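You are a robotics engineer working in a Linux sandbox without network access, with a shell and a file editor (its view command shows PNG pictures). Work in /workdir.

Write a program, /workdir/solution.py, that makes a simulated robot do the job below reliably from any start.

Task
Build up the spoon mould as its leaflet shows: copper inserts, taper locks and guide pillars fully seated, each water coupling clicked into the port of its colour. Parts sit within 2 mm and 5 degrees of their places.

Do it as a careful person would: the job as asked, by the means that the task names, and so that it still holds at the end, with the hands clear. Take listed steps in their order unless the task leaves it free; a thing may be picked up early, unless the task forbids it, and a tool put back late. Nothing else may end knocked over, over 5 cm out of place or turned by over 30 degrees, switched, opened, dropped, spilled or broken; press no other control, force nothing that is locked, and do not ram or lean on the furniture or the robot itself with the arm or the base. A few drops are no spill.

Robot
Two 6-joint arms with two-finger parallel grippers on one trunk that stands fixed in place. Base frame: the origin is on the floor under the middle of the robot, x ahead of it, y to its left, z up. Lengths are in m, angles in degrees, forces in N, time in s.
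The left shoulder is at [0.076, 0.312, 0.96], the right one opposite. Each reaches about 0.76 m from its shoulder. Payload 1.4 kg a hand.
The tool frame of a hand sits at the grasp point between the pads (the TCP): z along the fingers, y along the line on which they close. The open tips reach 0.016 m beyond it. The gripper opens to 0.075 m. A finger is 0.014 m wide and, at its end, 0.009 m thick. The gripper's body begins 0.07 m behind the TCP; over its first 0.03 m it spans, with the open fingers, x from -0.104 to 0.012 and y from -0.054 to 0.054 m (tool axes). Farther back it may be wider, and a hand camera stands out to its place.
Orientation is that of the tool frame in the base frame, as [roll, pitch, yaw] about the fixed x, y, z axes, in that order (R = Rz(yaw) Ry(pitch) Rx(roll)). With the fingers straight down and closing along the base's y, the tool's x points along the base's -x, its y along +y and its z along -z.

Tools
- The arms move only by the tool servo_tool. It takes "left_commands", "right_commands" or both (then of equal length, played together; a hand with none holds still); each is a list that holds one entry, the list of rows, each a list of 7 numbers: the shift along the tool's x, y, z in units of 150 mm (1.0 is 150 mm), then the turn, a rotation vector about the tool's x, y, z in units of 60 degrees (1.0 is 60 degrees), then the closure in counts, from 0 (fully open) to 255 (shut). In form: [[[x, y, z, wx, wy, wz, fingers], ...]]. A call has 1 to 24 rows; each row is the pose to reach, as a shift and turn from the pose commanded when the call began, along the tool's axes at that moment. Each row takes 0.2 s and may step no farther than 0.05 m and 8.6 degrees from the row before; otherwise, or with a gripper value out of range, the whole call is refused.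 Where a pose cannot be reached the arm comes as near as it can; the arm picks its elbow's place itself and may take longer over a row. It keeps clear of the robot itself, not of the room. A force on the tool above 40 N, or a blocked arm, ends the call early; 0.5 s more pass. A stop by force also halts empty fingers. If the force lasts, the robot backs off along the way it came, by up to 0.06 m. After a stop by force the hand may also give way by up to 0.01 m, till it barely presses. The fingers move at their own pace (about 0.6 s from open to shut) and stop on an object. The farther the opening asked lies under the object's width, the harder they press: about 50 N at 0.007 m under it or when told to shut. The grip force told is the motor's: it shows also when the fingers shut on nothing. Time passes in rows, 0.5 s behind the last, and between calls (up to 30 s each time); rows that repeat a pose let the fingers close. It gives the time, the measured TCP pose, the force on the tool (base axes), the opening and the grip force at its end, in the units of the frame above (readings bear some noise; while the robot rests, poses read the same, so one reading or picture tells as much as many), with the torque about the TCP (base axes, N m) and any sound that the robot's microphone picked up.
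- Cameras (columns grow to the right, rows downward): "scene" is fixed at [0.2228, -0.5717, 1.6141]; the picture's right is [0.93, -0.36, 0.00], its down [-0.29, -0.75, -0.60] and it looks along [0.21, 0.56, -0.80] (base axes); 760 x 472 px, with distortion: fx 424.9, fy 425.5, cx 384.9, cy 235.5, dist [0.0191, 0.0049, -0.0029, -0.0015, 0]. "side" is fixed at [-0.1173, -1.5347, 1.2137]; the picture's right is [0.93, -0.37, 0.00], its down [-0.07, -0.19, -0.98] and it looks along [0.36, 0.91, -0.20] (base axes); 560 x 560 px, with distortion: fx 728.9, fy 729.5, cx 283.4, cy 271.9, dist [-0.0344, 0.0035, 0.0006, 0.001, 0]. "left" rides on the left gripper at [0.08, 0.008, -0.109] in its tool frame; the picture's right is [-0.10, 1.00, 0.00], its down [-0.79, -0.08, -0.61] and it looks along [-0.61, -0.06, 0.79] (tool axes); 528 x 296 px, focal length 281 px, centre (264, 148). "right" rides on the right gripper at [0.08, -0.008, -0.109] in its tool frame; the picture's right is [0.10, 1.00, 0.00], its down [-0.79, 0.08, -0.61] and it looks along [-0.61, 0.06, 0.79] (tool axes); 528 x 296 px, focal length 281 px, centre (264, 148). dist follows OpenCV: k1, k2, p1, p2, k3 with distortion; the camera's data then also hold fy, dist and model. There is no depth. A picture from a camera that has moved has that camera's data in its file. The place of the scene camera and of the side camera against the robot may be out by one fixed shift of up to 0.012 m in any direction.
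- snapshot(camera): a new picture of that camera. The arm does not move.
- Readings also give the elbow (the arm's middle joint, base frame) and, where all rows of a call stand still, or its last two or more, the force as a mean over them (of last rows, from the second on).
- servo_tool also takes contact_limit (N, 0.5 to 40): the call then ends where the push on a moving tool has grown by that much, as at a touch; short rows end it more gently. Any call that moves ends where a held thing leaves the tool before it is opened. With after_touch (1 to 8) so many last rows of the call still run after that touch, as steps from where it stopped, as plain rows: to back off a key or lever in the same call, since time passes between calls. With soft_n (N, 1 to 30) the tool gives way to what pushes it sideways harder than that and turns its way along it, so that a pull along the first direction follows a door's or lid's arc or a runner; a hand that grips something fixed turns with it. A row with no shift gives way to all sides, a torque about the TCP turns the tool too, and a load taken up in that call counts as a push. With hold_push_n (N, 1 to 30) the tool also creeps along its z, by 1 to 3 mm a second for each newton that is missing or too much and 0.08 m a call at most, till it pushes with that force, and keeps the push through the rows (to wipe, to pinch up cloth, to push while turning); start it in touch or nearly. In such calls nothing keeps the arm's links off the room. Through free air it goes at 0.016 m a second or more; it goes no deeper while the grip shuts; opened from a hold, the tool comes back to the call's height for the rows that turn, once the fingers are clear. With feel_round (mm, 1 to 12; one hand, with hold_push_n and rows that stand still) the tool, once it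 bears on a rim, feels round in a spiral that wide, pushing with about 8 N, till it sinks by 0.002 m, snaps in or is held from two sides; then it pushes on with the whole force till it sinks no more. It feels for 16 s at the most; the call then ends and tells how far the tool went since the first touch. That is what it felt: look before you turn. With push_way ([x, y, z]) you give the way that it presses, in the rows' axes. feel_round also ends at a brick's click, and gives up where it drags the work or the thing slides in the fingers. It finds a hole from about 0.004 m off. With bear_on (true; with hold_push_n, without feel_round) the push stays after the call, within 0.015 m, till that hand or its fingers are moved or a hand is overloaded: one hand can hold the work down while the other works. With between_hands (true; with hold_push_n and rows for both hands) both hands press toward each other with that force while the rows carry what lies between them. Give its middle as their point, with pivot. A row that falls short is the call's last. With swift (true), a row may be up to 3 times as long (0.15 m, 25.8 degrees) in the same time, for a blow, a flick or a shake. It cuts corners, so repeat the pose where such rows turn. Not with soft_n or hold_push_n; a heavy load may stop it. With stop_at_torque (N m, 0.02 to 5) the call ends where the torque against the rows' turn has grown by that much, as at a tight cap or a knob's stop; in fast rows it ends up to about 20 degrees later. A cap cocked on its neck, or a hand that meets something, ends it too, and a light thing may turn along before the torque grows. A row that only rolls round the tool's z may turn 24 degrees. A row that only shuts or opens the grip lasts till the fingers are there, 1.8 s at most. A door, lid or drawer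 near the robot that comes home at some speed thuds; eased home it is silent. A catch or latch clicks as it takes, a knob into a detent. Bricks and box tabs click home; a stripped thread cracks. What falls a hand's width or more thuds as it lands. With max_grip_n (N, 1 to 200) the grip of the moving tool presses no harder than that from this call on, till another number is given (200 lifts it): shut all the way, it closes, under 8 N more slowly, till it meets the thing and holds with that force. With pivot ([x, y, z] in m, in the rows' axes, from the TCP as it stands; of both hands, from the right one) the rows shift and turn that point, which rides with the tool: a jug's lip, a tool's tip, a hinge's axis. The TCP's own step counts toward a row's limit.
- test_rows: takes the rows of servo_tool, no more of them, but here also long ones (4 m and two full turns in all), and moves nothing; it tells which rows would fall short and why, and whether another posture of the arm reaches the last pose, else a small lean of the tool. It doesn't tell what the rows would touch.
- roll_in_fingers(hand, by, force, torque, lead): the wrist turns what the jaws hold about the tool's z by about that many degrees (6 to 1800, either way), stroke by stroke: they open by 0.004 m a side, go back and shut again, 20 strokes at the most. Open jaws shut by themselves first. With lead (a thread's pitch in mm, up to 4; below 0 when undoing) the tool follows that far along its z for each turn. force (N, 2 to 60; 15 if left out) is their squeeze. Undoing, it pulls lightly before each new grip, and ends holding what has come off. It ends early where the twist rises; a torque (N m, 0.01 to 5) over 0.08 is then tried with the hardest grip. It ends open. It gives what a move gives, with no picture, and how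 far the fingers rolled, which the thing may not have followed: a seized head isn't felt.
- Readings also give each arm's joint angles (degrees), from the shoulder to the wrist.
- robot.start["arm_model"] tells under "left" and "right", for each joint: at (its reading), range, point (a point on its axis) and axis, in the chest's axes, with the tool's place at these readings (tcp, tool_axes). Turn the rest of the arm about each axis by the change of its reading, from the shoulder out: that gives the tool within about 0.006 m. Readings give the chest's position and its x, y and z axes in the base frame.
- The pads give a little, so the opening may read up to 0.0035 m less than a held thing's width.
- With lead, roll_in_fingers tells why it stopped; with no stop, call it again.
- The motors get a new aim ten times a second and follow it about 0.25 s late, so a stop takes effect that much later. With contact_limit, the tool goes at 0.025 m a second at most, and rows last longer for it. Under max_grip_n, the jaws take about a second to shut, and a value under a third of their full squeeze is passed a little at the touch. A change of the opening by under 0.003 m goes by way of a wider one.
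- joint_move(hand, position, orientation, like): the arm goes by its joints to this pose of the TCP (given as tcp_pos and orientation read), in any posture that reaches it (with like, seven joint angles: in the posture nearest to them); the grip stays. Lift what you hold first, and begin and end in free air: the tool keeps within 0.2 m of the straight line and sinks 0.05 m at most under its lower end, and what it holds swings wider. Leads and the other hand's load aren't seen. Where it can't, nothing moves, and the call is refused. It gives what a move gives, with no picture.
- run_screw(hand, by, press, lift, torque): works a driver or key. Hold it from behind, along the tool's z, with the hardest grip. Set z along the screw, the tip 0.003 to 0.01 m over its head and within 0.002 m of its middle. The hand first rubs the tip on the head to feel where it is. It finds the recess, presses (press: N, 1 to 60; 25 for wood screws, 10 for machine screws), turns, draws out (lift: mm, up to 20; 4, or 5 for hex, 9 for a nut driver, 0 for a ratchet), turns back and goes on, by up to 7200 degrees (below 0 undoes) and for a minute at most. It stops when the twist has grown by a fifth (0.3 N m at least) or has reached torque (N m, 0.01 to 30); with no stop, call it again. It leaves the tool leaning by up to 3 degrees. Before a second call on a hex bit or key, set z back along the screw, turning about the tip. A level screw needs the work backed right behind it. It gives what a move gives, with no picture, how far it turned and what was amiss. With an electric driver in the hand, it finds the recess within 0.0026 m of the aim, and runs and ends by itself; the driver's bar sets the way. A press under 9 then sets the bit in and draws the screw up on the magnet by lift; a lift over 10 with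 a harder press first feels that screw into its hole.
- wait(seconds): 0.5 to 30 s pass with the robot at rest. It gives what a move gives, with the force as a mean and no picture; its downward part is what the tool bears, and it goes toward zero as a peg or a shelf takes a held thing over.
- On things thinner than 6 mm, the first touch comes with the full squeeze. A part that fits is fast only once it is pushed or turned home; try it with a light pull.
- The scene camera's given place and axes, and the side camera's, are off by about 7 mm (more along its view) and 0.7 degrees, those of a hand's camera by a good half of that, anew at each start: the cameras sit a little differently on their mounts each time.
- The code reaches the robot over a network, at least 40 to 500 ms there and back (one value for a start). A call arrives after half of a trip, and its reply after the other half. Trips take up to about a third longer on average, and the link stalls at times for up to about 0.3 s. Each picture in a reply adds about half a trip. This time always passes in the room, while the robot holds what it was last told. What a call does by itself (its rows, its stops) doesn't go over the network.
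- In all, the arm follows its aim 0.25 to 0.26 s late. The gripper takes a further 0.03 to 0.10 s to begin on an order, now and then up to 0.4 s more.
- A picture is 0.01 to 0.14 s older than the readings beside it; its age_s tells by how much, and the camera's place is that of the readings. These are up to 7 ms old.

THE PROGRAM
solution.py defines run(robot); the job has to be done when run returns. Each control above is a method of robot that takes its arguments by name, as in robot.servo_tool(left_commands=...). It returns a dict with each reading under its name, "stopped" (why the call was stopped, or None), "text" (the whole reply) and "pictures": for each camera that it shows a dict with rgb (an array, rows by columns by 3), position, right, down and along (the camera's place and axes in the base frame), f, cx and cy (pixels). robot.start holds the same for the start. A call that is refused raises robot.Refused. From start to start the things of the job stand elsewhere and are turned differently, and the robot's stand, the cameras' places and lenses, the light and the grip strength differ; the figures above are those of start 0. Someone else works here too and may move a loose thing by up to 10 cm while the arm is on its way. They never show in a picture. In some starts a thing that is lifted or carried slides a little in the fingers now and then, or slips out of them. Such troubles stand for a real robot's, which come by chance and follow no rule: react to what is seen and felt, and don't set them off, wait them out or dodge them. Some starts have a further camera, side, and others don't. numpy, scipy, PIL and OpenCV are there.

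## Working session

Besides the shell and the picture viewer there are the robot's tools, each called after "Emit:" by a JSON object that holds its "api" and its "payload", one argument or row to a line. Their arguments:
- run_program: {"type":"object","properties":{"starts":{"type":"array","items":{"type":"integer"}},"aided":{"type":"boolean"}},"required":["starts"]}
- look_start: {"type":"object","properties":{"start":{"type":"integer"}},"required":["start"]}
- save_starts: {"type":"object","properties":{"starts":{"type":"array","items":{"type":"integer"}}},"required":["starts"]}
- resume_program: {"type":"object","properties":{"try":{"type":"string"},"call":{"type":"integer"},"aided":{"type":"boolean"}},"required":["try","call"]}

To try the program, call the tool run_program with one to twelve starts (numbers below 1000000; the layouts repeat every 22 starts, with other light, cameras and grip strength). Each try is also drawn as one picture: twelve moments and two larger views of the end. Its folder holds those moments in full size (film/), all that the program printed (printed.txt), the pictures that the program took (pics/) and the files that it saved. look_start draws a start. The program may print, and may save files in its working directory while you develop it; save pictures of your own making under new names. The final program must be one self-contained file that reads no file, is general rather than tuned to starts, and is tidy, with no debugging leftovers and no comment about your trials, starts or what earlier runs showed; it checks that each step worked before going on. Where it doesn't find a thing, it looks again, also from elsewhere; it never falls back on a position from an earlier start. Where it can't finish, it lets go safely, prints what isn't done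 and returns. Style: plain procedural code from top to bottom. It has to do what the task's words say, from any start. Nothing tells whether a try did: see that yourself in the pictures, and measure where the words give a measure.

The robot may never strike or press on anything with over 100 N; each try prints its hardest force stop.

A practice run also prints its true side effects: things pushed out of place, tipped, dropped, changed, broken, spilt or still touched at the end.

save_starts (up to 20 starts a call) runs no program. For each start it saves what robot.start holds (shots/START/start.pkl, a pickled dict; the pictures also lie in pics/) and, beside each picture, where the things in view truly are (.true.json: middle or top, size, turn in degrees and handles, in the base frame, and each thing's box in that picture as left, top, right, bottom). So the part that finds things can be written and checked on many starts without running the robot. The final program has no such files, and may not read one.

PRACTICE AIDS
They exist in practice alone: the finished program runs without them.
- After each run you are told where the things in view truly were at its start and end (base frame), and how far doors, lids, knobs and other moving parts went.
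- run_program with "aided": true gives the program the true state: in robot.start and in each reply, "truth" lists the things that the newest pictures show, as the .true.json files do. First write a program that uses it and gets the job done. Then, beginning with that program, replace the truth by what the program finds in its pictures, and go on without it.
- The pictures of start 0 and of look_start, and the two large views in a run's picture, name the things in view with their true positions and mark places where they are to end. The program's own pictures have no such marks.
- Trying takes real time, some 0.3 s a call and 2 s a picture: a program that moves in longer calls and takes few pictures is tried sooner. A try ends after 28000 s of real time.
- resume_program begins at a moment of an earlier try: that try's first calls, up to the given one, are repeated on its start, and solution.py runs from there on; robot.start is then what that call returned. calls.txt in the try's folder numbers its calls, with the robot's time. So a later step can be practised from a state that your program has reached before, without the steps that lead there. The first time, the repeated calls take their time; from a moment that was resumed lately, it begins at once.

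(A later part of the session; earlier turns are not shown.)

```bash
cd /workdir && cat src/6_room.py src/7_find.py
```

```text
# ---------------------------------------------------------------- keeping clear

# The robot's beam and the feet of its arms, with a berth (base frame, mm).
TRUNK = [((-100, -460, 600), (195, 460, 850)), ((-30, 220, 850), (150, 380, 1040)), ((-30, -380, 850), (150, -220, 1040))]
# The leaflet's face in a frame of its own, whose z runs up the sheet from the middle of its lower edge.
LEAFLET, LEAFLET_LEAN = ((0, -210, 0), (60, 210, 297)), 27


def filled(low, high, spacing):
    """Points all over the faces of a box."""
    axes = [np.linspace(a, b, max(2, math.ceil((b - a) / spacing) + 1)) for a, b in zip(low, high)]
    points = np.stack(np.meshgrid(*axes), -1).reshape(-1, 3)
    return points[((points == low) | (points == high)).any(1)]


def finger_points():
    """Points on the wedge of one finger (mm)."""
    points = []
    for z in (16, 11, 6, 0, -6, -13, -21, -30, -42, -55, -70):
        far, thick = max(-7 - 1.1 * (16 - z), -100), np.interp(z, [-47, -11, 16], [23, 9.5, 8])
        points += [(x, y, z) for x in np.linspace(7, far, min(3 + (16 - z) // 9, 8)) for y in (0, thick)]
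    points += [(7, np.interp(z, [-47, -11], [23, 9.5]) * share, z) for z in (-17, -26, -36, -48) for share in (0.2, 0.7)]
    return np.array(points)


FINGER_POINTS = finger_points()
# The gripper's body, its neck, its motor, the camera's stalk and the camera.
BODY_POINTS = np.vstack([filled((-104, -55, -100), (12, 55, -65), 18), filled((-76, -32, -138), (-12, 32, -119), 22),
                         filled((-76, -95, -205), (-12, 95, -138), 28), filled((14, -10, -126), (80, 10, -114), 20),
                         filled((-20, -11, -17), (20, 11, -1), 14) @ rot_y(-38).T[[1, 0, 2]] + [80, 0, -109]])


def fingers_at(width):
    finger = FINGER_POINTS * MM + [0, width / 2, 0]
    return np.vstack([finger, finger * [1, -1, 1]])


def hand_points(width):
    return np.vstack([fingers_at(width), BODY_POINTS * MM])


def block(pose, low, high, round_=False):
    """An obstacle: a box in a frame of its own (mm), or the upright cylinder inside that box."""
    middle = apply(pose, np.add(low, high) / 2 * MM)
    return Record(inward=inverse(frame(pose[:3, :3], middle)), middle=middle, half=np.subtract(high, low) / 2 * MM, round=round_)


def arm_blocks(arm):
    """An arm as obstacles, with the berth that the robot itself insists on."""
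    M, (elbow, wrist, _) = tool_pose(arm), links(arm.side, arm.q)
    along = rot_z(bearing(wrist - elbow)) @ rot_y(-math.degrees(math.asin((wrist - elbow)[2] / FOREARM)))
    return [block(M, (-130, -100, -260), (40, 100, -45)), block(M, (-70, -70, -45), (30, 70, 40)),
            block(M, (40, -45, -150), (125, 45, -75)), block(arm.base @ frame(along, elbow), (-60, -65, -75), (310, 65, 65))]


def part_blocks(part):
    return [block(part.pose, *box, part.kind != 'insert') for box in part.shape.boxes]


def fixtures():
    things = [block(np.eye(4), *box) for box in [PLATE, RUNNER, MANIFOLD, BED] + RACKS + NEIGHBOURS]
    return things + [block(S.base, *box) for box in TRUNK] + ([] if S.leaflet is None else [block(S.leaflet, *LEAFLET)])


def bodies(*without):
    return [body for part in S.parts if part.pose is not None and all(part is not one for one in without)
            for body in part_blocks(part)]


def scenery(without=None):
    return fixtures() + bodies(without)


def obstacles(arm, without=None):
    """All that an arm has to keep clear of."""
    return scenery(without) + arm_blocks(other_arm(arm))


def hidden(things, points, eye):
    """Which points lie behind any of these things, seen from the eye."""
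    middle, behind = points.mean(0), np.zeros(len(points), bool)
    size, way = length(points - middle).max(), eye - middle
    for thing in things:
        nearest = middle + way * np.clip((thing.middle - middle) @ way / (way @ way), 0, 1)
        if length(thing.middle - nearest) < length(thing.half) + size:
            behind |= hidden_by([(MM - thing.half, thing.half - MM)], apply(thing.inward, points), apply(thing.inward, eye))
    return behind


def distances(thing, points):
    out = np.abs(apply(thing.inward, points)) - thing.half
    if thing.round:
        out = np.stack([length(out[..., :2] + thing.half[:2]) - thing.half[0], out[..., 2]], -1)
    return length(np.maximum(out, 0)) + np.minimum(out.max(-1), 0)


def clearance(points, things, enough=0.03, floor=TABLE):
    """Smallest distance from the points to the table or a thing, up to what is enough."""
    least = min(enough, points[:, 2].min() - floor)
    low, high = points.min(0), points.max(0)
    for thing in things:
        if length(np.clip(thing.middle, low, high) - thing.middle) < length(thing.half) + least:
            least = min(least, distances(thing, points).min())
    return least


def carried_points(arm):
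    points = hand_points(arm.width)
    return points if arm.held is None else np.vstack([points, apply(arm.held.in_hand, arm.held.shape.points)])


def upright_path(arm, q, rise):
    """Joint angles on the way up from these, drawing in where the elbow would else get too straight; or None."""
    M, path = tool_pose(arm, q), []
    inward = rot_z(bearing(shoulder_of(arm) - M[:3, 3]))[:, 0]
    for height in np.linspace(0, rise, 1 + math.ceil(rise / 0.025))[1:]:
        choices = (reach_near(arm, shifted(M, UP * height + inward * draw)) for draw in np.arange(0, 0.07, 0.003))
        path.append(next((one for one in choices if one is not None and one[2] > min(EASY_ELBOW, q[2] + 100 * height)), None))
    return None if any(one is None for one in path) else path


def route(arm, goal):
    """Up, across and down to the goal's joint angles, no higher than the things on the way demand."""
    here, there, points, things = tool_pose(arm), tool_pose(arm, goal), carried_points(arm), obstacles(arm, arm.held)
    ends = [clearance(apply(M, points), things) for M in (here, there)]
    best, best_room = joint_line(arm.q, goal), -1.0
    floor = TABLE + 0.062 * (length((there - here)[:2, 3]) > 0.06)
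    for height in np.arange(min(here[2, 3], there[2, 3]), 0.26, 0.02):
        up, down = (upright_path(arm, q, max(0.0, height - M[2, 3])) for q, M in ((arm.q, here), (goal, there)))
        if up is None or down is None:
            continue
        start, end = ([arm.q] + up)[-1], ([goal] + down)[-1]
        room = min(clearance(apply(tool_pose(arm, q), points), things, floor=floor) for q in [start] + joint_line(start, end, 2.5))
        if room > best_room:
            best, best_room = up + joint_line(start, end) + ([goal] + down)[-2::-1], room
        if room > 0.022 or (room > 0.8 * min(ends) > 0.004 and np.abs(end - start).max() < 6):
            break
    return best


def travel(arm, M):
    """Take a hand to a pose, with the other arm out of the way unless it holds a part.

    Rows count from the robot's own aim, which may creep; the closing joint move pins it down again.
    """
    if other_arm(arm).held is None:
        park(other_arm(arm))
    arm.fix = frame(p=-UP * SAG * (arm.held.shape.weight if arm.held else 0))
    follow(arm, route(arm, reach(arm, M)))
    joint_move(arm, arm.aim)


def rest_joints(arm):
    return backward(arm.side, frame(hand_axes(0, 0), [0.25, 0.42 * arm.side, 1.0]))


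def parked(arm):
    return np.abs(arm.q - rest_joints(arm)).max() < 6


def park(arm):
    if not parked(arm):
        follow(arm, route(arm, rest_joints(arm)))


def viewpoint(arm, target, distance, steepness, swing=0.0, heading=None, across=(0, 0, 0)):
    """A pose of the hand from which its camera sees the target clear of the fingers, or None.

    It looks down by about `steepness`, along `heading` or else turned by `swing` from straight out,
    and squarely to the direction `across`.
    """
    heading = bearing(target - shoulder_of(arm)) + swing if heading is None else heading
    grid = np.meshgrid(heading + span(90, 15), np.arange(-40, 66, 5), span(90, 30), span(0.45, 0.45), (0.85, 1, 1.15, 1.3, 1.5, 1.8))
    headings, tilts, rolls, asides, scales = (x.ravel() for x in grid)
    hands = np.tile(np.eye(4), (len(tilts), 1, 1))
    hands[:, :3, :3] = Rotation.from_euler('ZYZ', np.c_[headings, 180 - tilts, rolls], degrees=True).as_matrix()
    rays = np.einsum('nij,nj->ni', (hands @ arm.mount)[:, :3, :3], np.c_[asides, -0.22 + 0 * asides, 1 + 0 * asides])
    rays /= length(rays)[:, None]
    eyes = target - rays * distance * scales[:, None]
    hands[:, :3, 3] = eyes - (hands @ arm.mount)[:, :3, 3]
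    slopes, turns = np.degrees(np.arcsin(-rays[:, 2])), np.degrees(np.arctan2(*(rays @ rot_z(heading))[:, 1::-1].T))
    cost = np.abs(turns) * math.cos(math.radians(steepness)) / 14 + np.abs(slopes - steepness) / 10 + np.abs(scales - 1) / 0.2
    cost += np.abs(rolls) / 45 + np.abs(asides) / 0.35 + 25 * np.abs(rays @ across)
    cost += 5 * hidden_by([PLATE, MANIFOLD] + RACKS, eyes / MM, target / MM)
    q, spare = true_joints(arm, hands)
    possible = np.flatnonzero((spare.min(1) > 5) & (q[:, 2] > EASY_ELBOW) & (slopes > 10))
    points, things = carried_points(arm), obstacles(arm, arm.held)
    for M in hands[possible[np.argsort(cost[possible])[:400]]]:
        if clearance(apply(M, points), things, 0.05) > S.caution:
            return M
    return None


# ---------------------------------------------------------------- finding things on the table

UNSEEN, OTHER, GREEN, STEEL, COPPER, DARK, RED, BLUE = range(8)
SURE = 0.62
# For each kind: its colour, and points inside it (mm) that show in that colour from all sides.
COLOURS = {'insert': (COPPER, [(x, y, 13) for x in (-21, 0, 19) for y in (-10, 10)]),
           'lock': (DARK, [(0, 0, 7), (0, 0, 17), (0, 0, 26)]),
           'red': (RED, [(0, 0, 20), (0, 0, 24)]), 'blue': (BLUE, [(0, 0, 20), (0, 0, 24)]),
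           'pillar': (STEEL, [(0, 0, 28), (0, 0, 66), (0, 0, 72)]), 'thick': (STEEL, [(0, 0, 28), (0, 0, 66), (0, 0, 72)])}
LYING_LEANS = {'lock': (90,), 'red': (62, 90, 118), 'blue': (62, 90, 118), 'pillar': (94,), 'thick': (94,)}


def tints(view):
    """Redness, blueness and brightness of each pixel, as logarithms."""
    c = np.log(cv2.GaussianBlur(view.rgb.astype(np.float32), (0, 0), 0.7) + 6)
    return np.dstack([c[..., 0] - c[..., 1], c[..., 2] - c[..., 1], c[..., 1]])


def table_grid(step, height=0.0):
    x, y = np.meshgrid(*(np.arange(a * MM, b * MM, step) for a, b in zip(TABLE_LOW, TABLE_HIGH)), indexing='ij')
    return np.c_[x.ravel(), y.ravel(), np.full(x.size, TABLE + height)]


def in_sight(view, points, things):
    seen = (sample(view.free, project(view, points)) > 0) & (apply(inverse(view.pose), points)[:, 2] > 0.04)
    if seen.any():
        seen[seen] = ~hidden(things, points[seen], view.pose[:3, 3])
    return seen


def table_colour(views):
    """The table's tints in these views of one camera."""
    points, things = table_grid(0.01), scenery()
    points = points[points[:, 0] < 0.1]
    return np.median(np.vstack([sample(tints(view), project(view, points[in_sight(view, points, things)])) for view in views]), 0)


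def label(view):
    """Sort a view's pixels by their colour against the table's."""
    red, blue, light = np.moveaxis(tints(view) - view.arm.table, 2, 0)
    view.labels = np.select([red > 0.75, (red < -0.2) & (blue - red > 0.55), (light < -1.05) & (np.abs(red) < 0.4) & (blue < 0.45),
                             (red > 0.24) & (blue < 0.04), (np.abs(red) > 0.3) | (np.abs(blue) > 0.3), red + blue > 0.09],
                            [RED, BLUE, DARK, COPPER, OTHER, STEEL], GREEN).astype(np.uint8)


def colours_at(views, points, things):
    """The colour that each view shows at each point."""
    found = np.zeros((len(views), len(points)), int)
    for row, view in zip(found, views):
        seen = in_sight(view, points, things)
        columns, rows = project(view, points[seen]).round().astype(int).T
        row[seen] = view.labels[rows, columns]
    return found


def find_leaflet(views):
    """The leaflet's pose, from where the green of the table ends at its edges."""
    rims = [((0, y, 0), (0, 0, 5)) for y in range(-200, 201, 25)]
    rims += [((0, 210 * way, z), (0, -5 * way, 0)) for way in (1, -1) for z in range(8, 70, 12)]
    places, inward = np.array(rims).transpose(1, 0, 2) * MM
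    things = [block(np.eye(4), *box) for box in [PLATE] + RACKS + NEIGHBOURS]
    middle = np.array([0.0, 0.15, 0.0])
    for limits, steps in (((9, 0.056, 0.16), (3, 0.008, 0.01)), ((2, 0.006, 0.015), (1, 0.002, 0.003))):
        grid = middle + np.stack(np.meshgrid(*map(span, limits, steps)), -1).reshape(-1, 3)
        poses = np.array([frame(rot_z(yaw) @ rot_y(LEAFLET_LEAN), (x, y, TABLE)) for yaw, x, y in grid])
        inner, outer = (colours_at(views, apply_each(poses, places + way * inward).reshape(-1, 3), things) for way in (1, -1))
        score = ((inner == STEEL) & (outer == GREEN)).reshape(len(views), len(grid), -1).sum((0, 2))
        middle = grid[score.argmax()]
    S.log.append(('leaflet', middle, score.max())) #DEV
    return poses[score.argmax()]


def heart(kind):
    """The point of a part that shows its colour most surely."""
    return {'insert': 13, 'lock': 17, 'red': 22, 'blue': 22}.get(kind, 70) * MM * UP


def rests(kind, fallen):
    """The poses in which a part can rest with its heart above the origin."""
    if kind == 'insert':
        turns = [np.eye(3), rot_x(90), rot_x(-90), rot_x(180), rot_y(90), rot_y(-90)] if fallen else [np.eye(3)]
    else:
        turns = [rot_y(tilt) for tilt in LYING_LEANS[kind]] if fallen else [np.eye(3)]
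    poses = []
    for R in turns:
        middle, low = R @ heart(kind), (SHAPES[kind].points @ R.T)[:, 2].min()
        yaws = range(0, 360 if fallen else 180, 15) if fallen or kind == 'insert' else [0]
        poses += [frame(rot_z(yaw)) @ frame(R, -np.r_[middle[:2], low]) for yaw in yaws]
    return poses


def open_outline(shape, pose, things):
    """A part's outline without the edges that other things hide when it is near this pose."""
    def outline(eye):
        edges = shape.outline(eye)
        return edges[~hidden(things, apply(pose, edges[:, :3] * MM), apply(pose, eye * MM))]
    return outline


def colour_share(views, kind, poses, things):
    """For each pose of a part, how well the views agree with its colour."""
    colour, probes = COLOURS[kind]
    points = apply_each(poses, np.array(probes) * MM)
    found = colours_at(views, points.reshape(-1, 3), things).reshape(len(views), len(poses), -1)
    return ((found == colour).sum((0, 2)) / ((found != UNSEEN).sum((0, 2)) + 0.5 * len(probes)))


def nearest_views(views, point, things, count):
    seeing = [view for view in views if in_sight(view, point[None], things)[0]]
    return sorted(seeing, key=lambda view: length(view.pose[:3, 3] - point))[:count]


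def floor_under(points):
    """Height of what a part would rest on at these places."""
    heights = np.full(len(points), TABLE)
    pockets = [(place.mouth - (19, 31, 0), place.mouth + (19, 31, 11 if place.part else -13)) for place in S.places[:4]]
    for low, high in [BED, PLATE, MANIFOLD, RUNNER] + RACKS + pockets:
        heights[((points[:, :2] > np.array(low[:2]) * MM) & (points[:, :2] < np.array(high[:2]) * MM)).all(1)] = high[2] * MM
    return heights


def open_cells(step):
    """Places where a loose part may be."""
    cells = table_grid(step)
    sheet = apply(inverse(S.leaflet), cells)
    cells[:, 2] = floor_under(cells)
    return cells[(sheet[:, 0] < 0) | (np.abs(sheet[:, 1]) > 0.212)]


def guesses(views, kind, fallen, things, cells):
    """Likely poses of a part of this kind over these cells, the best first."""
    shape, postures, colour = SHAPES[kind], rests(kind, fallen), COLOURS[kind][0]
    rises = np.array([apply(pose, heart(kind))[2] for pose in postures])
    found = colours_at(views, cells + UP * rises.mean(), things)
    cells = cells[(found == colour).sum(0) / ((found != UNSEEN).sum(0) + 0.5) > 0.4]
    tiles, best = np.floor(cells / [0.04, 0.04, 0.005]), []
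    for tile in np.unique(tiles, axis=0):
        spots = cells[(tiles == tile).all(1)]
        near = nearest_views(views, spots.mean(0) + UP * rises.mean(), things, 6)
        poses = np.array([[shifted(posture, spot) for spot in spots] for posture in postures])
        shares = colour_share(views, kind, poses.reshape(-1, 4, 4), things).reshape(poses.shape[:2])
        for row, share in zip(poses, shares):
            good = share > max(0.35, 0.7 * shares.max())
            if near and good.any():
                middle = row[good][good.sum() // 2]
                outline = open_outline(shape, middle, things)
                support, count = sum(np.array(edge_scores(view, outline, middle, row[good] @ inverse(middle))) for view in near)
                score = support / (count + 30)
                best.append((score.max(), row[good][score.argmax()]))
    return sorted(best, key=lambda pair: -pair[0])


def fit_part(views, kind, pose, things, loose=False):
    """Fit a resting part to the views; loose if it may lean on something."""
    middle = apply(pose, heart(kind))
    near = nearest_views(views, middle, things, 8)
    if not near:
        return Record(kind=kind, shape=SHAPES[kind], pose=pose, share=0.0, count=0, merit=0.0, colour=0.0, views=0, spot=middle)
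    tip, rise = (8, 0.003) if loose else (0.1, 0.0005)
    found = fit(near, open_outline(SHAPES[kind], pose, things), pose, frame(p=middle), [tip, tip, 8, 0.004, 0.004, rise], (4, 3, 2, 2))
    found.kind, found.shape, found.views = kind, SHAPES[kind], len(near)
    found.spot = apply(found.pose, UP * found.shape.height / 2)
    found.colour = colour_share(views, kind, found.pose[None], things)[0]
    found.merit = found.share * found.count / (found.count + 20) * min(1, found.colour / 0.5)
    return found


def best_of(finds):
    return max(finds, key=lambda found: found.merit)


def fit_leaning(views, found, things):
    """A better fit of a part, if there is one among the ways in which it may be propped up."""
    axes, near = frame(p=found.spot), nearest_views(views, found.spot, things, 5)
    if not near:
        return found
    moves = move_grid(axes, span(24, 12), span(24, 12), span(12, 12), span(0.006, 0.003), span(0.006, 0.003), np.arange(-0.009, 0.016, 0.003))
    pose = search(near, open_outline(found.shape, found.pose, things), found.pose, moves, axes, [8, 8, 8, 0.004, 0.004, 0.004], 5).pose
    other = fit_part(views, found.kind, pose, things, True)
    return other if other.merit > found.merit + 0.04 else found


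def best_variant(views, kinds, pose, things, loose):
    """The best reading of the same edges: either way round, and as any of these kinds."""
    centre = frame(p=UP * SHAPES[kinds[0]].height / 2)
    turns = [rot_z(180), rot_x(180), rot_y(180)] if kinds[0] == 'insert' else [rot_x(180)]
    poses = [pose] + [pose @ centre @ frame(R) @ inverse(centre) for R in turns]
    fits = [fit_part(views, kind, other, things, loose) for kind in kinds for other in poses if loose or lean(other) < 20]
    for found in fits: found.fits = sorted(round(one.merit, 2) for one in fits)[::-1] #DEV
    return best_of(fits)


def find_parts(views, kinds, fallen, count, cells):
    """Up to so many parts of these like kinds that no known part accounts for, the surest first."""
    things, found, kind = scenery(), [], kinds[0]
    candidates = [pose for score, pose in guesses(views, kind, fallen, things, cells) if score > 0.04]
    for number in range(count + 10):
        bodies = [body for one in S.parts + found if one.pose is not None for body in part_blocks(one)]
        candidates = [pose for pose in candidates if clearance(apply(pose, SHAPES[kind].points), bodies, floor=-1) > -0.003]
        if not candidates or sum(one.merit > SURE for one in found) >= count:
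            break
        close = [length(apply(pose, heart(kind)) - apply(candidates[0], heart(kind))) < 0.012 for pose in candidates]
        rivals = [pose for pose, near in zip(candidates, close) if near][:4]
        candidates = [pose for pose, near in zip(candidates, close) if not near]
        rough = best_of(fit_part(views, kind, pose, things, fallen) for pose in rivals)
        rough = fit_leaning(views, rough, things) if fallen and number < 4 and rough.merit < 0.75 else rough
        if rough.merit > 0.3:
            best = best_variant(views, kinds, rough.pose, things, fallen)
            found += [best] if best.merit > 0.4 else []
    return sorted(found, key=lambda one: -one.merit)
```

```bash
cd /workdir && cat src/8_plan.py src/9_look.py
```

```text
# ---------------------------------------------------------------- choosing grips and moves

GRIP_POINT = np.array([0.002, 0.0, 0.011])
# Grips from the side: the height of the pads' middle, how far that lies beyond the part's axis, the width to allow for (mm)
# and what the grip costs.
COUPLING_GRIPS = [(23.5, 0, 19, 0), (29, 0, 19, 2), (29, -3, 19, 6), (43, 0, 9.5, 4.5), (43, -3, 9.5, 9)]
PILLAR_GRIPS = [(9, 0, 5), (45, 0, 0), (54, 0, 0.3), (64, 0, 2), (70, 0, 6), (64, -4, 6), (70, -4, 10)]
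SIDE_GRIPS = {'insert': [(height, 0, width, 0) for width in (62, 38) for height in (13, 24.3)], 'red': COUPLING_GRIPS, 'blue': COUPLING_GRIPS,
              'lock': [(18.5, 0, 26, 0), (23, 1, 26, 2), (18.5, -3, 26, 5), (33, 2.5, 23, 6), (34, 0.5, 23, 10), (34, -2.5, 23, 26)],
              'pillar': [(height, beyond, 16, cost) for height, beyond, cost in PILLAR_GRIPS],
              'thick': [(height, beyond, 20, cost) for height, beyond, cost in PILLAR_GRIPS]}
# How deep the hand has to take a part before it lets go, and what it costs not to take it all the way.
RELEASE_DEPTHS = {'insert': [(0.002, 0), (-0.002, 5)], 'lock': [(0.006, 0), (0.001, 3), (-0.003, 6)],
                  'red': [(0.014, 0), (0.006, 4)], 'blue': [(0.014, 0), (0.006, 4)],
                  'pillar': [(0.026, 0), (0.012, 4)], 'thick': [(0.026, 0), (0.012, 4)]}
FIELD_LOW, FIELD_STEP, FIELD_SIZE = np.array([-0.46, -0.60, -0.048]), 0.004, (205, 290, 76)


def distance_field(things, field=None):
    """A grid of the distances to the nearest thing, up to 3 cm."""
    field = np.full(FIELD_SIZE, 0.03, np.float32) if field is None else field.copy()
    for thing in things:
        extent = np.abs(thing.inward[:3, :3].T) @ thing.half + 0.034
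        low, high = (np.clip((thing.middle + way * extent - FIELD_LOW) / FIELD_STEP, 0, FIELD_SIZE).astype(int) for way in (-1, 1))
        for first in range(low[0], high[0], 12):
            cells = (slice(first, min(first + 12, high[0])), *map(slice, low[1:], high[1:]))
            field[cells] = np.minimum(field[cells], distances(thing, FIELD_LOW + FIELD_STEP * np.moveaxis(np.mgrid[cells], 0, -1)))
    return field


def field_without(part):
    return distance_field(bodies(part), S.field)


def room(field, poses, points, floor=TABLE):
    """For each pose, the smallest distance of these points to the table or a thing."""
    least = np.empty(len(poses))
    for first in range(0, len(poses), 200):
        placed = apply_each(poses[first:first + 200], points)
        near = placed[..., 2] - floor
        cells = np.clip((placed - FIELD_LOW) / FIELD_STEP, 0, np.subtract(FIELD_SIZE, 1))
        close = field[tuple(np.moveaxis(cells.astype(int), -1, 0))] < 0.029
        near[close] = np.minimum(near[close], map_coordinates(field, cells[close].T, order=1))
        least[first:first + 200] = near.min(1)
    return np.minimum(least, 0.03)


def hold_at(R, height):
    """The hand's pose in a part's frame, with the middle of the pads on its axis at this height (mm)."""
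    return frame(R, UP * height * MM - R @ GRIP_POINT)


def spun(kind, hold, stops):
    """The hand's poses that give the same hold, turned about the part's axis."""
    return np.array([hold] if kind == 'insert' else [frame(rot_z(spin)) @ hold for spin in np.arange(0, 360, 7.5 if stops else 15)])


def grips_for(kind, stops):
    """The ways to hold a part; the more stops on the table are allowed, the more unusual ways."""
    grips, own = [], part_blocks(Record(kind=kind, shape=SHAPES[kind], pose=np.eye(4)))
    tilts = [np.r_[-40:78:5], np.r_[-40:35:5, 35:57:2.5, 57.5:70:1.25, 70:78:2.5], np.r_[-180:-40:10, -40:80:5, 80:180:10]][min(stops, 2)]
    for height, beyond, width, cost in SIDE_GRIPS[kind]:
        for tilt in tilts if beyond >= 0 else tilts[(tilts > 48) & (stops == 1)]:
            for spin in {62: (90, -90), 38: (0, 180)}.get(width, (0,)):
                hold = shifted(hold_at(hand_axes(spin, tilt), height), [beyond * MM * np.clip(tilt / 45, -1, 1), 0, 0])
                gap = clearance(apply(hold, fingers_at(width * MM + 0.008)), own, floor=-1) / MM
                if gap > -0.5 and (-45 < tilt < 80 or cost != 2) and (height > 10 or stops > 1):
                    grips.append(Record(holds=spun(kind, hold, stops), width=width * MM, cost=cost + max(0, 3 - gap) ** 2 / 2))
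                    grips[-1].note = (spin, float(tilt), height, beyond) #DEV
    if stops > 1 and kind in ('lock', 'red', 'blue'):
        for way in (90, -90):
            hold = hold_at(rot_y(90) @ rot_z(way), SHAPES[kind].height / MM / 2)
            grips.append(Record(holds=spun(kind, hold, stops), width=SHAPES[kind].height, cost=4))
            grips[-1].note = 'ends' #DEV
    return grips


def strain(arm, hands, width, field):
    """How awkward each pose of the hand is: near to things, to the end of the reach or to a failure. Infinite if impossible."""
    cost = np.full(len(hands), np.inf)
    good = np.flatnonzero(hands[:, 2, 2] < -0.2)
    q, spare = true_joints(arm, hands[good])
    good, q, spare = (x[spare.min(1) > 0] for x in (good, q, spare))
    fingers = room(field, hands[good], fingers_at(width), TABLE - 0.006) / MM
    good, q, spare, fingers = (x[fingers > -2.5] for x in (good, q, spare, fingers))
    body = room(field, hands[good], BODY_POINTS * MM) / MM
    terms = [(10 - fingers) / 5, (3 - fingers) / 1.2, (25 - body) / 10, (7 - body) / 2, (55 - q[:, 2]) / 15, (EASY_ELBOW - q[:, 2]) / 4,
             np.maximum(0, 12 - spare[:, [0, 1, 3, 4, 5]]).sum(1) / 6, np.abs(hands[good, 2, 1]) / 0.15]
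    cost[good] = (np.maximum(terms, 0) ** 2).sum(0) + np.where(body < -3, np.inf, 0)
    for failed in S.failures:
        change = hands[good] - failed
        cost[good] += 3 * np.exp(-(change[:, :3, :3] ** 2).sum((1, 2)) / 0.3 - (length(change[:, :3, 3]) / 0.012) ** 2)
    return cost


def skewed(hands, skew):
    """Poses of the hand turned about the middle of its pads: round the upright, then round its heading.

    Shutting the fingers turns the part to suit them.
    """
    turned = frame(rot_z(skew[0])) @ hands
    cants = Rotation.from_rotvec(np.cross(turned[..., :3, 1], UP).reshape(-1, 3) * skew[1], degrees=True).as_matrix()
    turned[..., :3, :3] = cants.reshape(turned[..., :3, :3].shape) @ turned[..., :3, :3]
    return shifted(turned, (hands - turned)[..., :3, :] @ np.r_[GRIP_POINT, 1])


def skewed_width(width, skew):
    """How wide the fingers have to be to pass a part that lies askew between them."""
    slant = math.tan(math.radians(length(skew)))
    return width + slant * (0.008 + 0.010 * slant)


def grip_strains(poses, grips, wanted, field, every=1, skew=(0, 0), cant=0.2):
    """Strain and best hold for each pose of a part, arm and wanted grip, of every so many holds that are level enough."""
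    cost = np.full((len(poses), 2, len(grips)), np.inf)
    spin = np.zeros(cost.shape, int)
    for g, grip in enumerate(grips):
        hands, width = poses[:, None] @ grip.holds[::every], min(0.075, skewed_width(grip.width, skew) + 0.009)
        level = np.abs(hands[..., 2, 1]) < cant
        if not level.any() or length(skew) > 25 and grip.width > 0.03:
            continue
        hands = skewed(hands[level], skew) if any(skew) else hands[level]
        for a in np.flatnonzero(wanted[:, g]):
            each = np.full(level.shape, np.inf)
            each[level] = strain(S.arms[a], hands, width, field)
            cost[:, a, g], spin[:, a, g] = each.min(1), every * each.argmin(1)
    return cost, spin


def seat_costs(place, grips, wanted, field):
    """Cost, best hold and depth of seating a part, for each arm and grip."""
    depths, extras = np.array(RELEASE_DEPTHS[place.kind]).T
    poses = np.array([shifted(mouth_pose(place), -UP * depth) for depth in depths])
    cost, spin = grip_strains(poses, grips, wanted, field)
    tilts = np.array([180 - lean(grip.holds[0]) for grip in grips])
    cost += extras[:, None, None] + np.abs(tilts - 20) / 40
    for a, arm in enumerate(S.arms):
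        for g in np.flatnonzero(np.isfinite(cost[:, a]).any(0)):
            above = shifted(mouth_pose(place), UP * 0.025) @ grips[g].holds[spin[:, a, g]]
            cost[true_joints(arm, above)[1].min(1) <= 0, a, g] = np.inf
    best = cost.argmin(0)
    return cost.min(0), np.take_along_axis(spin, best[None], 0)[0], depths[best]


def spare_poses(kind, fallen, field, shunned):
    """Poses in which a part may be set down on the free table before the robot, and what each costs."""
    spots = np.array([frame(p=(x, y, TABLE)) for x in (-0.19, -0.163, -0.135, -0.09, -0.05) for y in np.arange(-0.35, 0.281, 0.035)])
    spots = spots[[all(length((spot[:3, 3] - point)[:2]) > 0.05 for point in shunned) for spot in spots]]
    poses = []
    for posture in rests(kind, False) + [pose for pose in rests(kind, True) if fallen and 80 < lean(pose) < 100]:
        posture = shifted(posture, -apply(posture, UP * SHAPES[kind].height / 2) * [1, 1, 0])
        poses.append((spots if lean(posture) < 20 else spots[len(poses) % 3::3]) @ posture)
    poses = np.vstack(poses)
    gap = room(field, poses, SHAPES[kind].points, -1)
    return poses[gap > 0.012], (0.03 - gap[gap > 0.012]) / 0.012


def skews_for(part):
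    """The angles by which the hand may be off the way that a part lies or stands."""
    if part.kind == 'insert':
        return [(angle, 0) for angle in span(24, 12)]
    return [(angle, 0) for angle in span(60, 12)] if lean(part.pose) > 45 else [(0, angle) for angle in span(18, 9)]


def pick_costs(part, grips, field, skews=((0, 0),)):
    """Cost, best hold and best skew of picking up a part, for each arm and grip."""
    wanted, cant = np.full((2, len(grips)), part.in_hand is None), 0.55 if part.kind == 'insert' else 0.3
    cost, spin = np.array([grip_strains(part.pose[None], grips, wanted, field, 1, skew, cant) for skew in skews])[:, :, 0].swapaxes(0, 1)
    cost += (length(skews)[:, None, None] / 8) ** 2 + [grip.cost for grip in grips]
    best = cost.argmin(0)
    return cost.min(0), np.take_along_axis(spin, best[None], 0)[0].astype(int), np.array(skews)[best]


def best_move(part, place, field, stops, shunned=()):
    """The first move of the cheapest way for a part into a place, or without one just out of the way.

    It may take up to so many stops on the table, which keep away from the shunned points.
    """
    grips = grips_for(part.kind, stops)
    if part.in_hand is not None:
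        grips.append(Record(holds=spun(part.kind, inverse(part.in_hand), stops), width=part.width, cost=0))
        grips[-1].note = 'held' #DEV
    pick, pick_spin, skew = pick_costs(part, grips, field)
    pick[[arm.held is part for arm in S.arms], -1] = 0
    wanted = np.isfinite(pick) | (stops > 0)
    onward, spin, depth = seat_costs(place, grips, wanted, field) if place else np.zeros((3, 2, len(grips)))
    goal = np.tile(mouth_pose(place) if place else np.eye(4), (2, len(grips), 1, 1))
    best = Record(cost=math.inf)
    for stop in range(0 if place else 1, stops + 1):
        if stop == 1:
            if part.in_hand is None and pick.min() > 4:
                pick, pick_spin, skew = pick_costs(part, grips, field, skews_for(part))
            poses, pose_cost = spare_poses(part.kind, stops > 1, field, shunned)
            wanted = (pick < pick.min() + 8) | (onward < onward.min() + 4) & (place is not None) | (stops > 1)
            table, table_spin = grip_strains(poses, grips, wanted, field, 4)
        if stop:
            pause = (table + onward + [grip.cost for grip in grips]).min((1, 2)) + pose_cost + (8 if part.kind in COUPLINGS else 4)
            choice = (table + pause[:, None, None]).argmin(0)
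            onward, spin = (np.take_along_axis(x, choice[None], 0)[0] for x in (table + pause[:, None, None], table_spin))
            goal = poses[choice]
        total = pick + onward
        a, g = np.unravel_index(total.argmin(), total.shape)
        if total[a, g] < best.cost:
            hold = grips[g].holds[pick_spin[a, g]]
            best = Record(cost=total[a, g], arm=S.arms[a], part=part, place=None if stop else place, depth=depth[a, g], hold=hold,
                          skew=skew[a, g], width=grips[g].width, goal=goal[a, g] @ grips[g].holds[spin[a, g]] @ inverse(hold))
            best.note = (stop, grips[g].note, skew[a, g].tolist(), round(float(pick[a, g]), 1), round(float(onward[a, g]), 1)) #DEV
        if best.cost < min(pick.min(), 10) + 6 + 4 * stop or stop and not np.isfinite(pick).any() or not np.isfinite(onward).any():
            break
    return best


def stops_for(part):
    return 3 if part.fallen else 1


def clearing_move(part, place, cost):
    """A move that takes another loose part out of the way, if that is what makes this one so hard."""
    others = [other for other in loose_parts() if other is not part]
    move = best_move(part, place, distance_field(bodies(part, *others), S.field), stops_for(part))
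    if not others or not move.cost < cost - 8:
        return None
    points = np.vstack([apply(pose @ move.hold, hand_points(move.width + 0.010)) for pose in (part.pose, move.goal)])
    blocker = min(others, key=lambda other: clearance(points, part_blocks(other), 1, -1))
    move = best_move(blocker, None, field_without(blocker), stops_for(blocker), points[::25])
    return move if move.cost < cost else None


def choose_move(place):
    """The best next move towards filling a place, or None."""
    parts = held_parts() or [part for part in loose_parts() if part.kind == place.kind]
    best = Record(cost=math.inf)
    for direct in (True, False):
        for part in parts if best.cost > 6 else []:
            move = best_move(part, place, field_without(part), 0 if direct else stops_for(part))
            move.cost += part.takes
            best = move if move.cost < best.cost else best
    if best.cost > 14 and parts and not held_parts():
        best = clearing_move(best.part if best.cost < math.inf else parts[0], place, best.cost) or best
    return best if best.cost < math.inf else None


def shut_in(part):
    """Whether the parts that are seated before it would make a part much harder to pick up."""
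    last = max(i for i, place in enumerate(S.places) if place.kind == part.kind)
    seated = [Record(kind=place.kind, shape=SHAPES[place.kind], pose=seat_pose(place)) for place in S.places[:last]]
    field = field_without(part)
    later = distance_field([body for other in seated for body in part_blocks(other)], field)
    if pick_costs(part, grips_for(part.kind, 0), later)[0].min() < 5:
        return False
    grips = grips_for(part.kind, stops_for(part))
    return pick_costs(part, grips, later)[0].min() > pick_costs(part, grips, field)[0].min() + 4


# ---------------------------------------------------------------- looking round

# Views of the first look round: target x and y (mm), distance, steepness and swing.
SURVEY = {'left': [(-20, 30, 0.40, 55, 0), (-130, 170, 0.36, 72, -25), (-60, 260, 0.34, 65, 15), (90, 220, 0.32, 58, 5),
                   (-130, -60, 0.36, 62, 0), (70, 0, 0.33, 50, -10), (110, 70, 0.26, 70, -20), (0, 60, 0.24, 30, 25), (-20, 100, 0.26, 38, -45)],
          'right': [(-20, -40, 0.40, 55, 0), (-130, -230, 0.36, 72, 25), (70, -260, 0.32, 58, -5), (-130, 0, 0.36, 62, 0),
                    (70, -80, 0.33, 50, 10), (110, -70, 0.26, 70, 20), (0, -60, 0.24, 30, -25), (-20, -150, 0.26, 38, 45)]}


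def locate_mould():
    """The mould's pose in the base frame, or None. The arms make way for the fixed cameras if they have to."""
    pictures = S.robot.start['pictures']
    for x, y, z, heading in ((0.25, 0.42, 1.0, 0), (0.10, 0.52, 1.05, 60), (0.22, 0.22, 1.08, 0), (0.36, 0.40, 1.08, -10), (0.25, 0.42, 1.0, 0)):
        for name in ('scene', 'side', 'left', 'right'):
            pose = find_mould(make_view(pictures[name])) if name in pictures else None
            if pose is not None:
                return pose
        for arm in S.arms:
            joint_move(arm, backward(arm.side, frame(hand_axes(heading * arm.side, 5), [x, y * arm.side, z])))
        pictures = {name: S.robot.snapshot(camera=name)['pictures'][name] for name in pictures}
    return None


def learn_from(view, doubts):
    """Place a view by the mould in it, and calibrate its arm by that."""
    arm = view.arm
    view.pose = tool_pose(arm, view.q) @ arm.mount
    cover_fingers(view, 4)
    view.placed = sight_mould(view, doubts)
    if view.placed:
        floor = np.diag(np.r_[np.radians([0.15] * 3), [0.0007] * 3] ** 2)
        scatter = np.linalg.inv(view.placed.information + np.eye(6)) + floor
        arm.sights.append(Record(q=view.q, pose=view.pose, weight=np.linalg.inv(np.linalg.cholesky(scatter))))
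        calibrate(arm)


def arrive(arm, M):
    travel(arm, M)
    return True


def survey(arm):
    """Look at the mould and the table from all round, and calibrate an arm by the mould."""
    views, measured = [], False
    for x, y, *how in SURVEY[arm.name]:
        M = viewpoint(arm, np.array([x * MM, y * MM, TABLE / 2]), *how)
        if M is not None and repeat(arrive, 2, arm, M):
            views.append(hand_view(arm, 0))
            measured = measured or measure_mount(arm, views)
            learn_from(views[-1], (8,) if len(arm.sights) < 2 else (0, 8))
    for view in views:
        if not view.placed:
            learn_from(view, (0, 3))
    arm.table = table_colour(views)
    for view in views:
        label(view)
    return views


def cover_hand(view, arm):
    """Take another arm's hand out of a view."""
    M, finger = tool_pose(arm), FINGER_POINTS + [0, arm.width / MM / 2, 0]
    for body in (finger, finger * [1, -1, 1], BODY_POINTS[BODY_POINTS[:, 0] <= 12], BODY_POINTS[BODY_POINTS[:, 0] > 12]):
        if apply(inverse(view.pose) @ M, body * MM)[:, 2].min() > 0.02:
            cover(view, apply(M, body * MM), 2)


def loose_parts():
    return [part for part in S.parts if part.pose is not None and not part.seated and part.in_hand is None]


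def lose(part):
    part.last_spot, part.pose, part.in_hand, part.seated = part.pose[:3, 3], None, None, False


def notice_gaps(view, without):
    """Count the parts as lost that this view should show and does not."""
    for part in loose_parts():
        (colour, probes), things = COLOURS[part.kind], scenery(part)
        shown = colours_at([view], apply(part.pose, np.array(probes) * MM), things)[0]
        if part is not without and UNSEEN not in shown and colour not in shown and length((part.pose - view.pose)[:3, 3]) < 0.45:
            found = fit([view], open_outline(part.shape, part.pose, things), part.pose, part.pose, [0.3, 0.3, 1, 0.003, 0.003, 0.002])
            note('   gap?', part.kind, part.pose[:2, 3] / MM, shown, round(found.share, 2), found.count) #DEV
            if found.share < 0.35 and found.count > 30:
                lose(part)


def placed_view(arm, subject=None):
    """A hand view that is put right by the mould in it, if enough of that shows. So is the arm's pose."""
    view = hand_view(arm)
    cover_hand(view, other_arm(arm))
    free = view.free.copy()
    if arm.held is not None:
        arm.held.pose = tool_pose(arm) @ arm.held.in_hand
    for part in S.parts:
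        if part.pose is not None and not part.seated and apply(inverse(view.pose) @ part.pose, part.shape.points)[:, 2].min() > 0.02:
            cover(view, apply(part.pose, part.shape.points), 3)
    view.placed = sight_mould(view, (0, 3))
    view.edges, view.sighted, view.state = edge_pixels(view, mould_outline, np.eye(4))[1], S.log[-1], pickle.dumps([(p.pose, p.seated, p.in_hand) for p in S.parts]) #DEV
    view.free = free
    if view.placed:
        arm.fix = view.pose @ inverse(tool_pose(arm) @ arm.mount) @ arm.fix
    label(view)
    notice_gaps(view, subject)
    return view


def look_at(target, distance, steepness, swings, subject=None, across=(0, 0, 0)):
    """Views of a spot by the nearer arm, or by the one that is at work if it is not much farther."""
    arm, views = min(S.arms, key=lambda one: length(shoulder_of(one) - target) + 0.15 * parked(one)), []
    for swing in swings:
        arm.closure = 0
        M = viewpoint(arm, target, distance, steepness, swing, across=across)
        if M is not None and repeat(arrive, 2, arm, M):
            views.append(placed_view(arm, subject))
    return views


def groove_depths(view, pose, things, way):
    """How far the brass narrows in the middle of one end of a coupling, for each flank in view (mm)."""
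    side = rot_z(bearing(apply(inverse(pose), view.pose[:3, 3])) + 90)[:, 0]
    brass = np.maximum(view.arm.table[1] - tints(view)[..., 1], 0)
    heights = 23 + way * np.array([11.5, 12.3, 13, 15.5, 16.5, 17.5, 19.7, 20.3, 21])
    depths = []
    for flank in (side, -side):
        points = apply(pose, (heights[:, None, None] * UP + np.arange(6.5, 1.9, -0.25)[:, None] * flank) * MM)
        if in_sight(view, points[:, 4:12].reshape(-1, 3), things).all():
            inward = np.maximum.accumulate(sample(brass, project(view, points)), 1)
            radii = 0.25 * np.clip(inward / max(np.median(inward[:, -1]), 0.2), 0, 1).sum(1).reshape(3, 3).mean(1)
            depths.append((radii[0] + radii[2]) / 2 - radii[1])
    return depths


def check_ends(part):
    """Look at a coupling from the side, and turn its pose round if the groove is at the other end."""
    evidence, things = 0.0, scenery(part)
    for swing in (-25, 25, 70):
        middle = frame(p=apply(part.pose, UP * part.shape.height / 2))
        for view in look_at(middle[:3, 3], 0.17, 15 + 0.6 * min(lean(part.pose), 180 - lean(part.pose)), [swing], part, part.pose[:3, 2]):
            moves = move_grid(view.pose, span(1.5, 0.75), span(1.5, 0.75), 0, 0, 0, 0)
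            found = search([view], open_outline(part.shape, part.pose, things), part.pose, moves, middle, [2, 2, 2, 0.002, 0.002, 0.002], 2)
            for way in (1, -1) if found.share > 0.5 else ():
                evidence += way * np.clip(np.array(groove_depths(view, found.pose, things, way)) - 0.3, -0.4, 0.4).sum()
            eye = apply(inverse(found.pose), view.pose[:3, 3]) - UP * 0.023; mark([view], part, found.pose) #DEV
            note(f'   ends v{len(S.views) - 1} share {found.share:.2f} d {length(eye):.2f} el {bearing([length(eye[:2]), eye[2]]):.0f}', [np.round(groove_depths(view, found.pose, things, way), 2).tolist() for way in (1, -1)], round(evidence, 2)) #DEV
        if abs(evidence) > 0.8:
            break
    if evidence < 0:
        part.pose = part.pose @ frame(rot_x(180), UP * part.shape.height)
        part.fallen = True


def lost_parts():
    return sorted((part for part in S.parts if part.pose is None), key=lambda part: part.searches)


def lost_like(kind):
    """The lost parts that look like this kind, and their kinds."""
    parts = [part for part in lost_parts() if part.kind.replace('thick', 'pillar') == kind.replace('thick', 'pillar')]
    return parts, sorted({part.kind for part in parts})


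def claim(found):
    """Give a find's pose to a lost part of its kind, unless a known part is there."""
    part = next((part for part in lost_parts() if part.kind == found.kind), None)
    if part is not None and clearance(found.spot[None], bodies(), floor=-1) > 0:
        part.pose, part.fallen, part.searches = found.pose, lean(found.pose) > 12, 0
        part.confirmed = part.last_spot is not None and length(found.pose[:3, 3] - part.last_spot) < 0.005
        note(f'   claim {found.kind} merit {found.merit:.2f} at', found.spot / MM, f'lean {lean(found.pose):.0f}', found.fits) #DEV
        if part.fallen and part.kind in COUPLINGS:
            check_ends(part)


def take_stock(views, cells):
    """Give the lost parts their poses where the views leave no doubt. Returns the doubtful finds, the best first."""
    doubts = []
    for fallen in (False, True):
        for kind in ('insert', 'lock', 'red', 'blue', 'pillar'):
            parts, kinds = lost_like(kind)
            for found in find_parts(views, kinds, fallen, len(parts), cells) if parts else []:
                note(f'   stock {found.kind} fallen={fallen} merit {found.merit:.2f} views {found.views} colour {found.colour:.2f} at', found.spot / MM, f'lean {lean(found.pose):.0f}', found.fits) #DEV
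                if not fallen and found.views > 1 and found.merit > (SURE if parts[0].last_spot is None else 0.75):
                    claim(found)
                elif found.merit > 0.43:
                    doubts.append(found)
    return sorted(doubts, key=lambda found: -found.merit)


def examine(views, doubt, cells):
    """The best reading of a doubtful find in these views; standing is likelier than lying."""
    things, kinds = scenery(), lost_like(doubt.kind)[1] or [doubt.kind]
    cells = cells[length((cells - doubt.spot)[:, :2]) < doubt.shape.height / 2 + 0.01]
    again = fit_leaning(views, fit_part(views, doubt.kind, doubt.pose, things, True), things)
    fallen = [best_variant(views, kinds, again.pose, things, True)] + find_parts(views, kinds, True, 1, cells)
    standing = find_parts(views, kinds, False, 1, cells)
    for found in standing:
        found.merit += 0.07
    found = best_of(standing + fallen)
    note(f'   examine {found.kind} merit {found.merit:.2f} views {found.views} colour {found.colour:.2f} at', found.spot / MM, f'lean {lean(found.pose):.0f}', found.fits) #DEV
    return found


def search_table(views):
    """Look until no part is lost, beginning round the spot where one was last, and asking less of a find as it goes on."""
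    examined, visited, spots, cells = [], [], open_cells(0.04), open_cells(0.003)
    for turn_number in range(8):
        around = lost_parts()[0].last_spot
        near = cells[:, 2] == TABLE if around is None else length(cells[:, :2] - around[:2]) < 0.125 + 0.08 * turn_number
        looks = 0
        for doubt in take_stock(views, cells[near]) if views else []:
            known = any(length(doubt.spot - found.spot) < 0.015 and doubt.merit < found.merit + 0.1 for found in examined)
            if looks < 2 + len(lost_parts()) // 2 and lost_like(doubt.kind)[0] and not known:
                views, looks = views + look_at(doubt.spot, 0.2, 50, (-30, 30)), looks + 1
                examined.append(examine(views, doubt, cells))
                if examined[-1].merit > 0.63:
                    claim(examined[-1])
        for found in sorted(examined, key=lambda found: -found.merit):
            if found.merit > 0.63 - 0.025 * turn_number:
                claim(found)
        if not lost_parts():
            return
        seen = sum(in_sight(view, spots + UP * 0.012, scenery()) * 1.0 for view in views) + np.zeros(len(spots))
        seen += sum(3 * (length(spots - spot) < 0.08) for spot in visited) + (0 if around is None else length(spots - around) / 0.06)
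        visited.append(spots[seen.argmin()])
        views = views[-26:] + look_at(visited[-1], 0.34, 65, (-20, 20))
    for part in lost_parts():
        part.searches += 1
```

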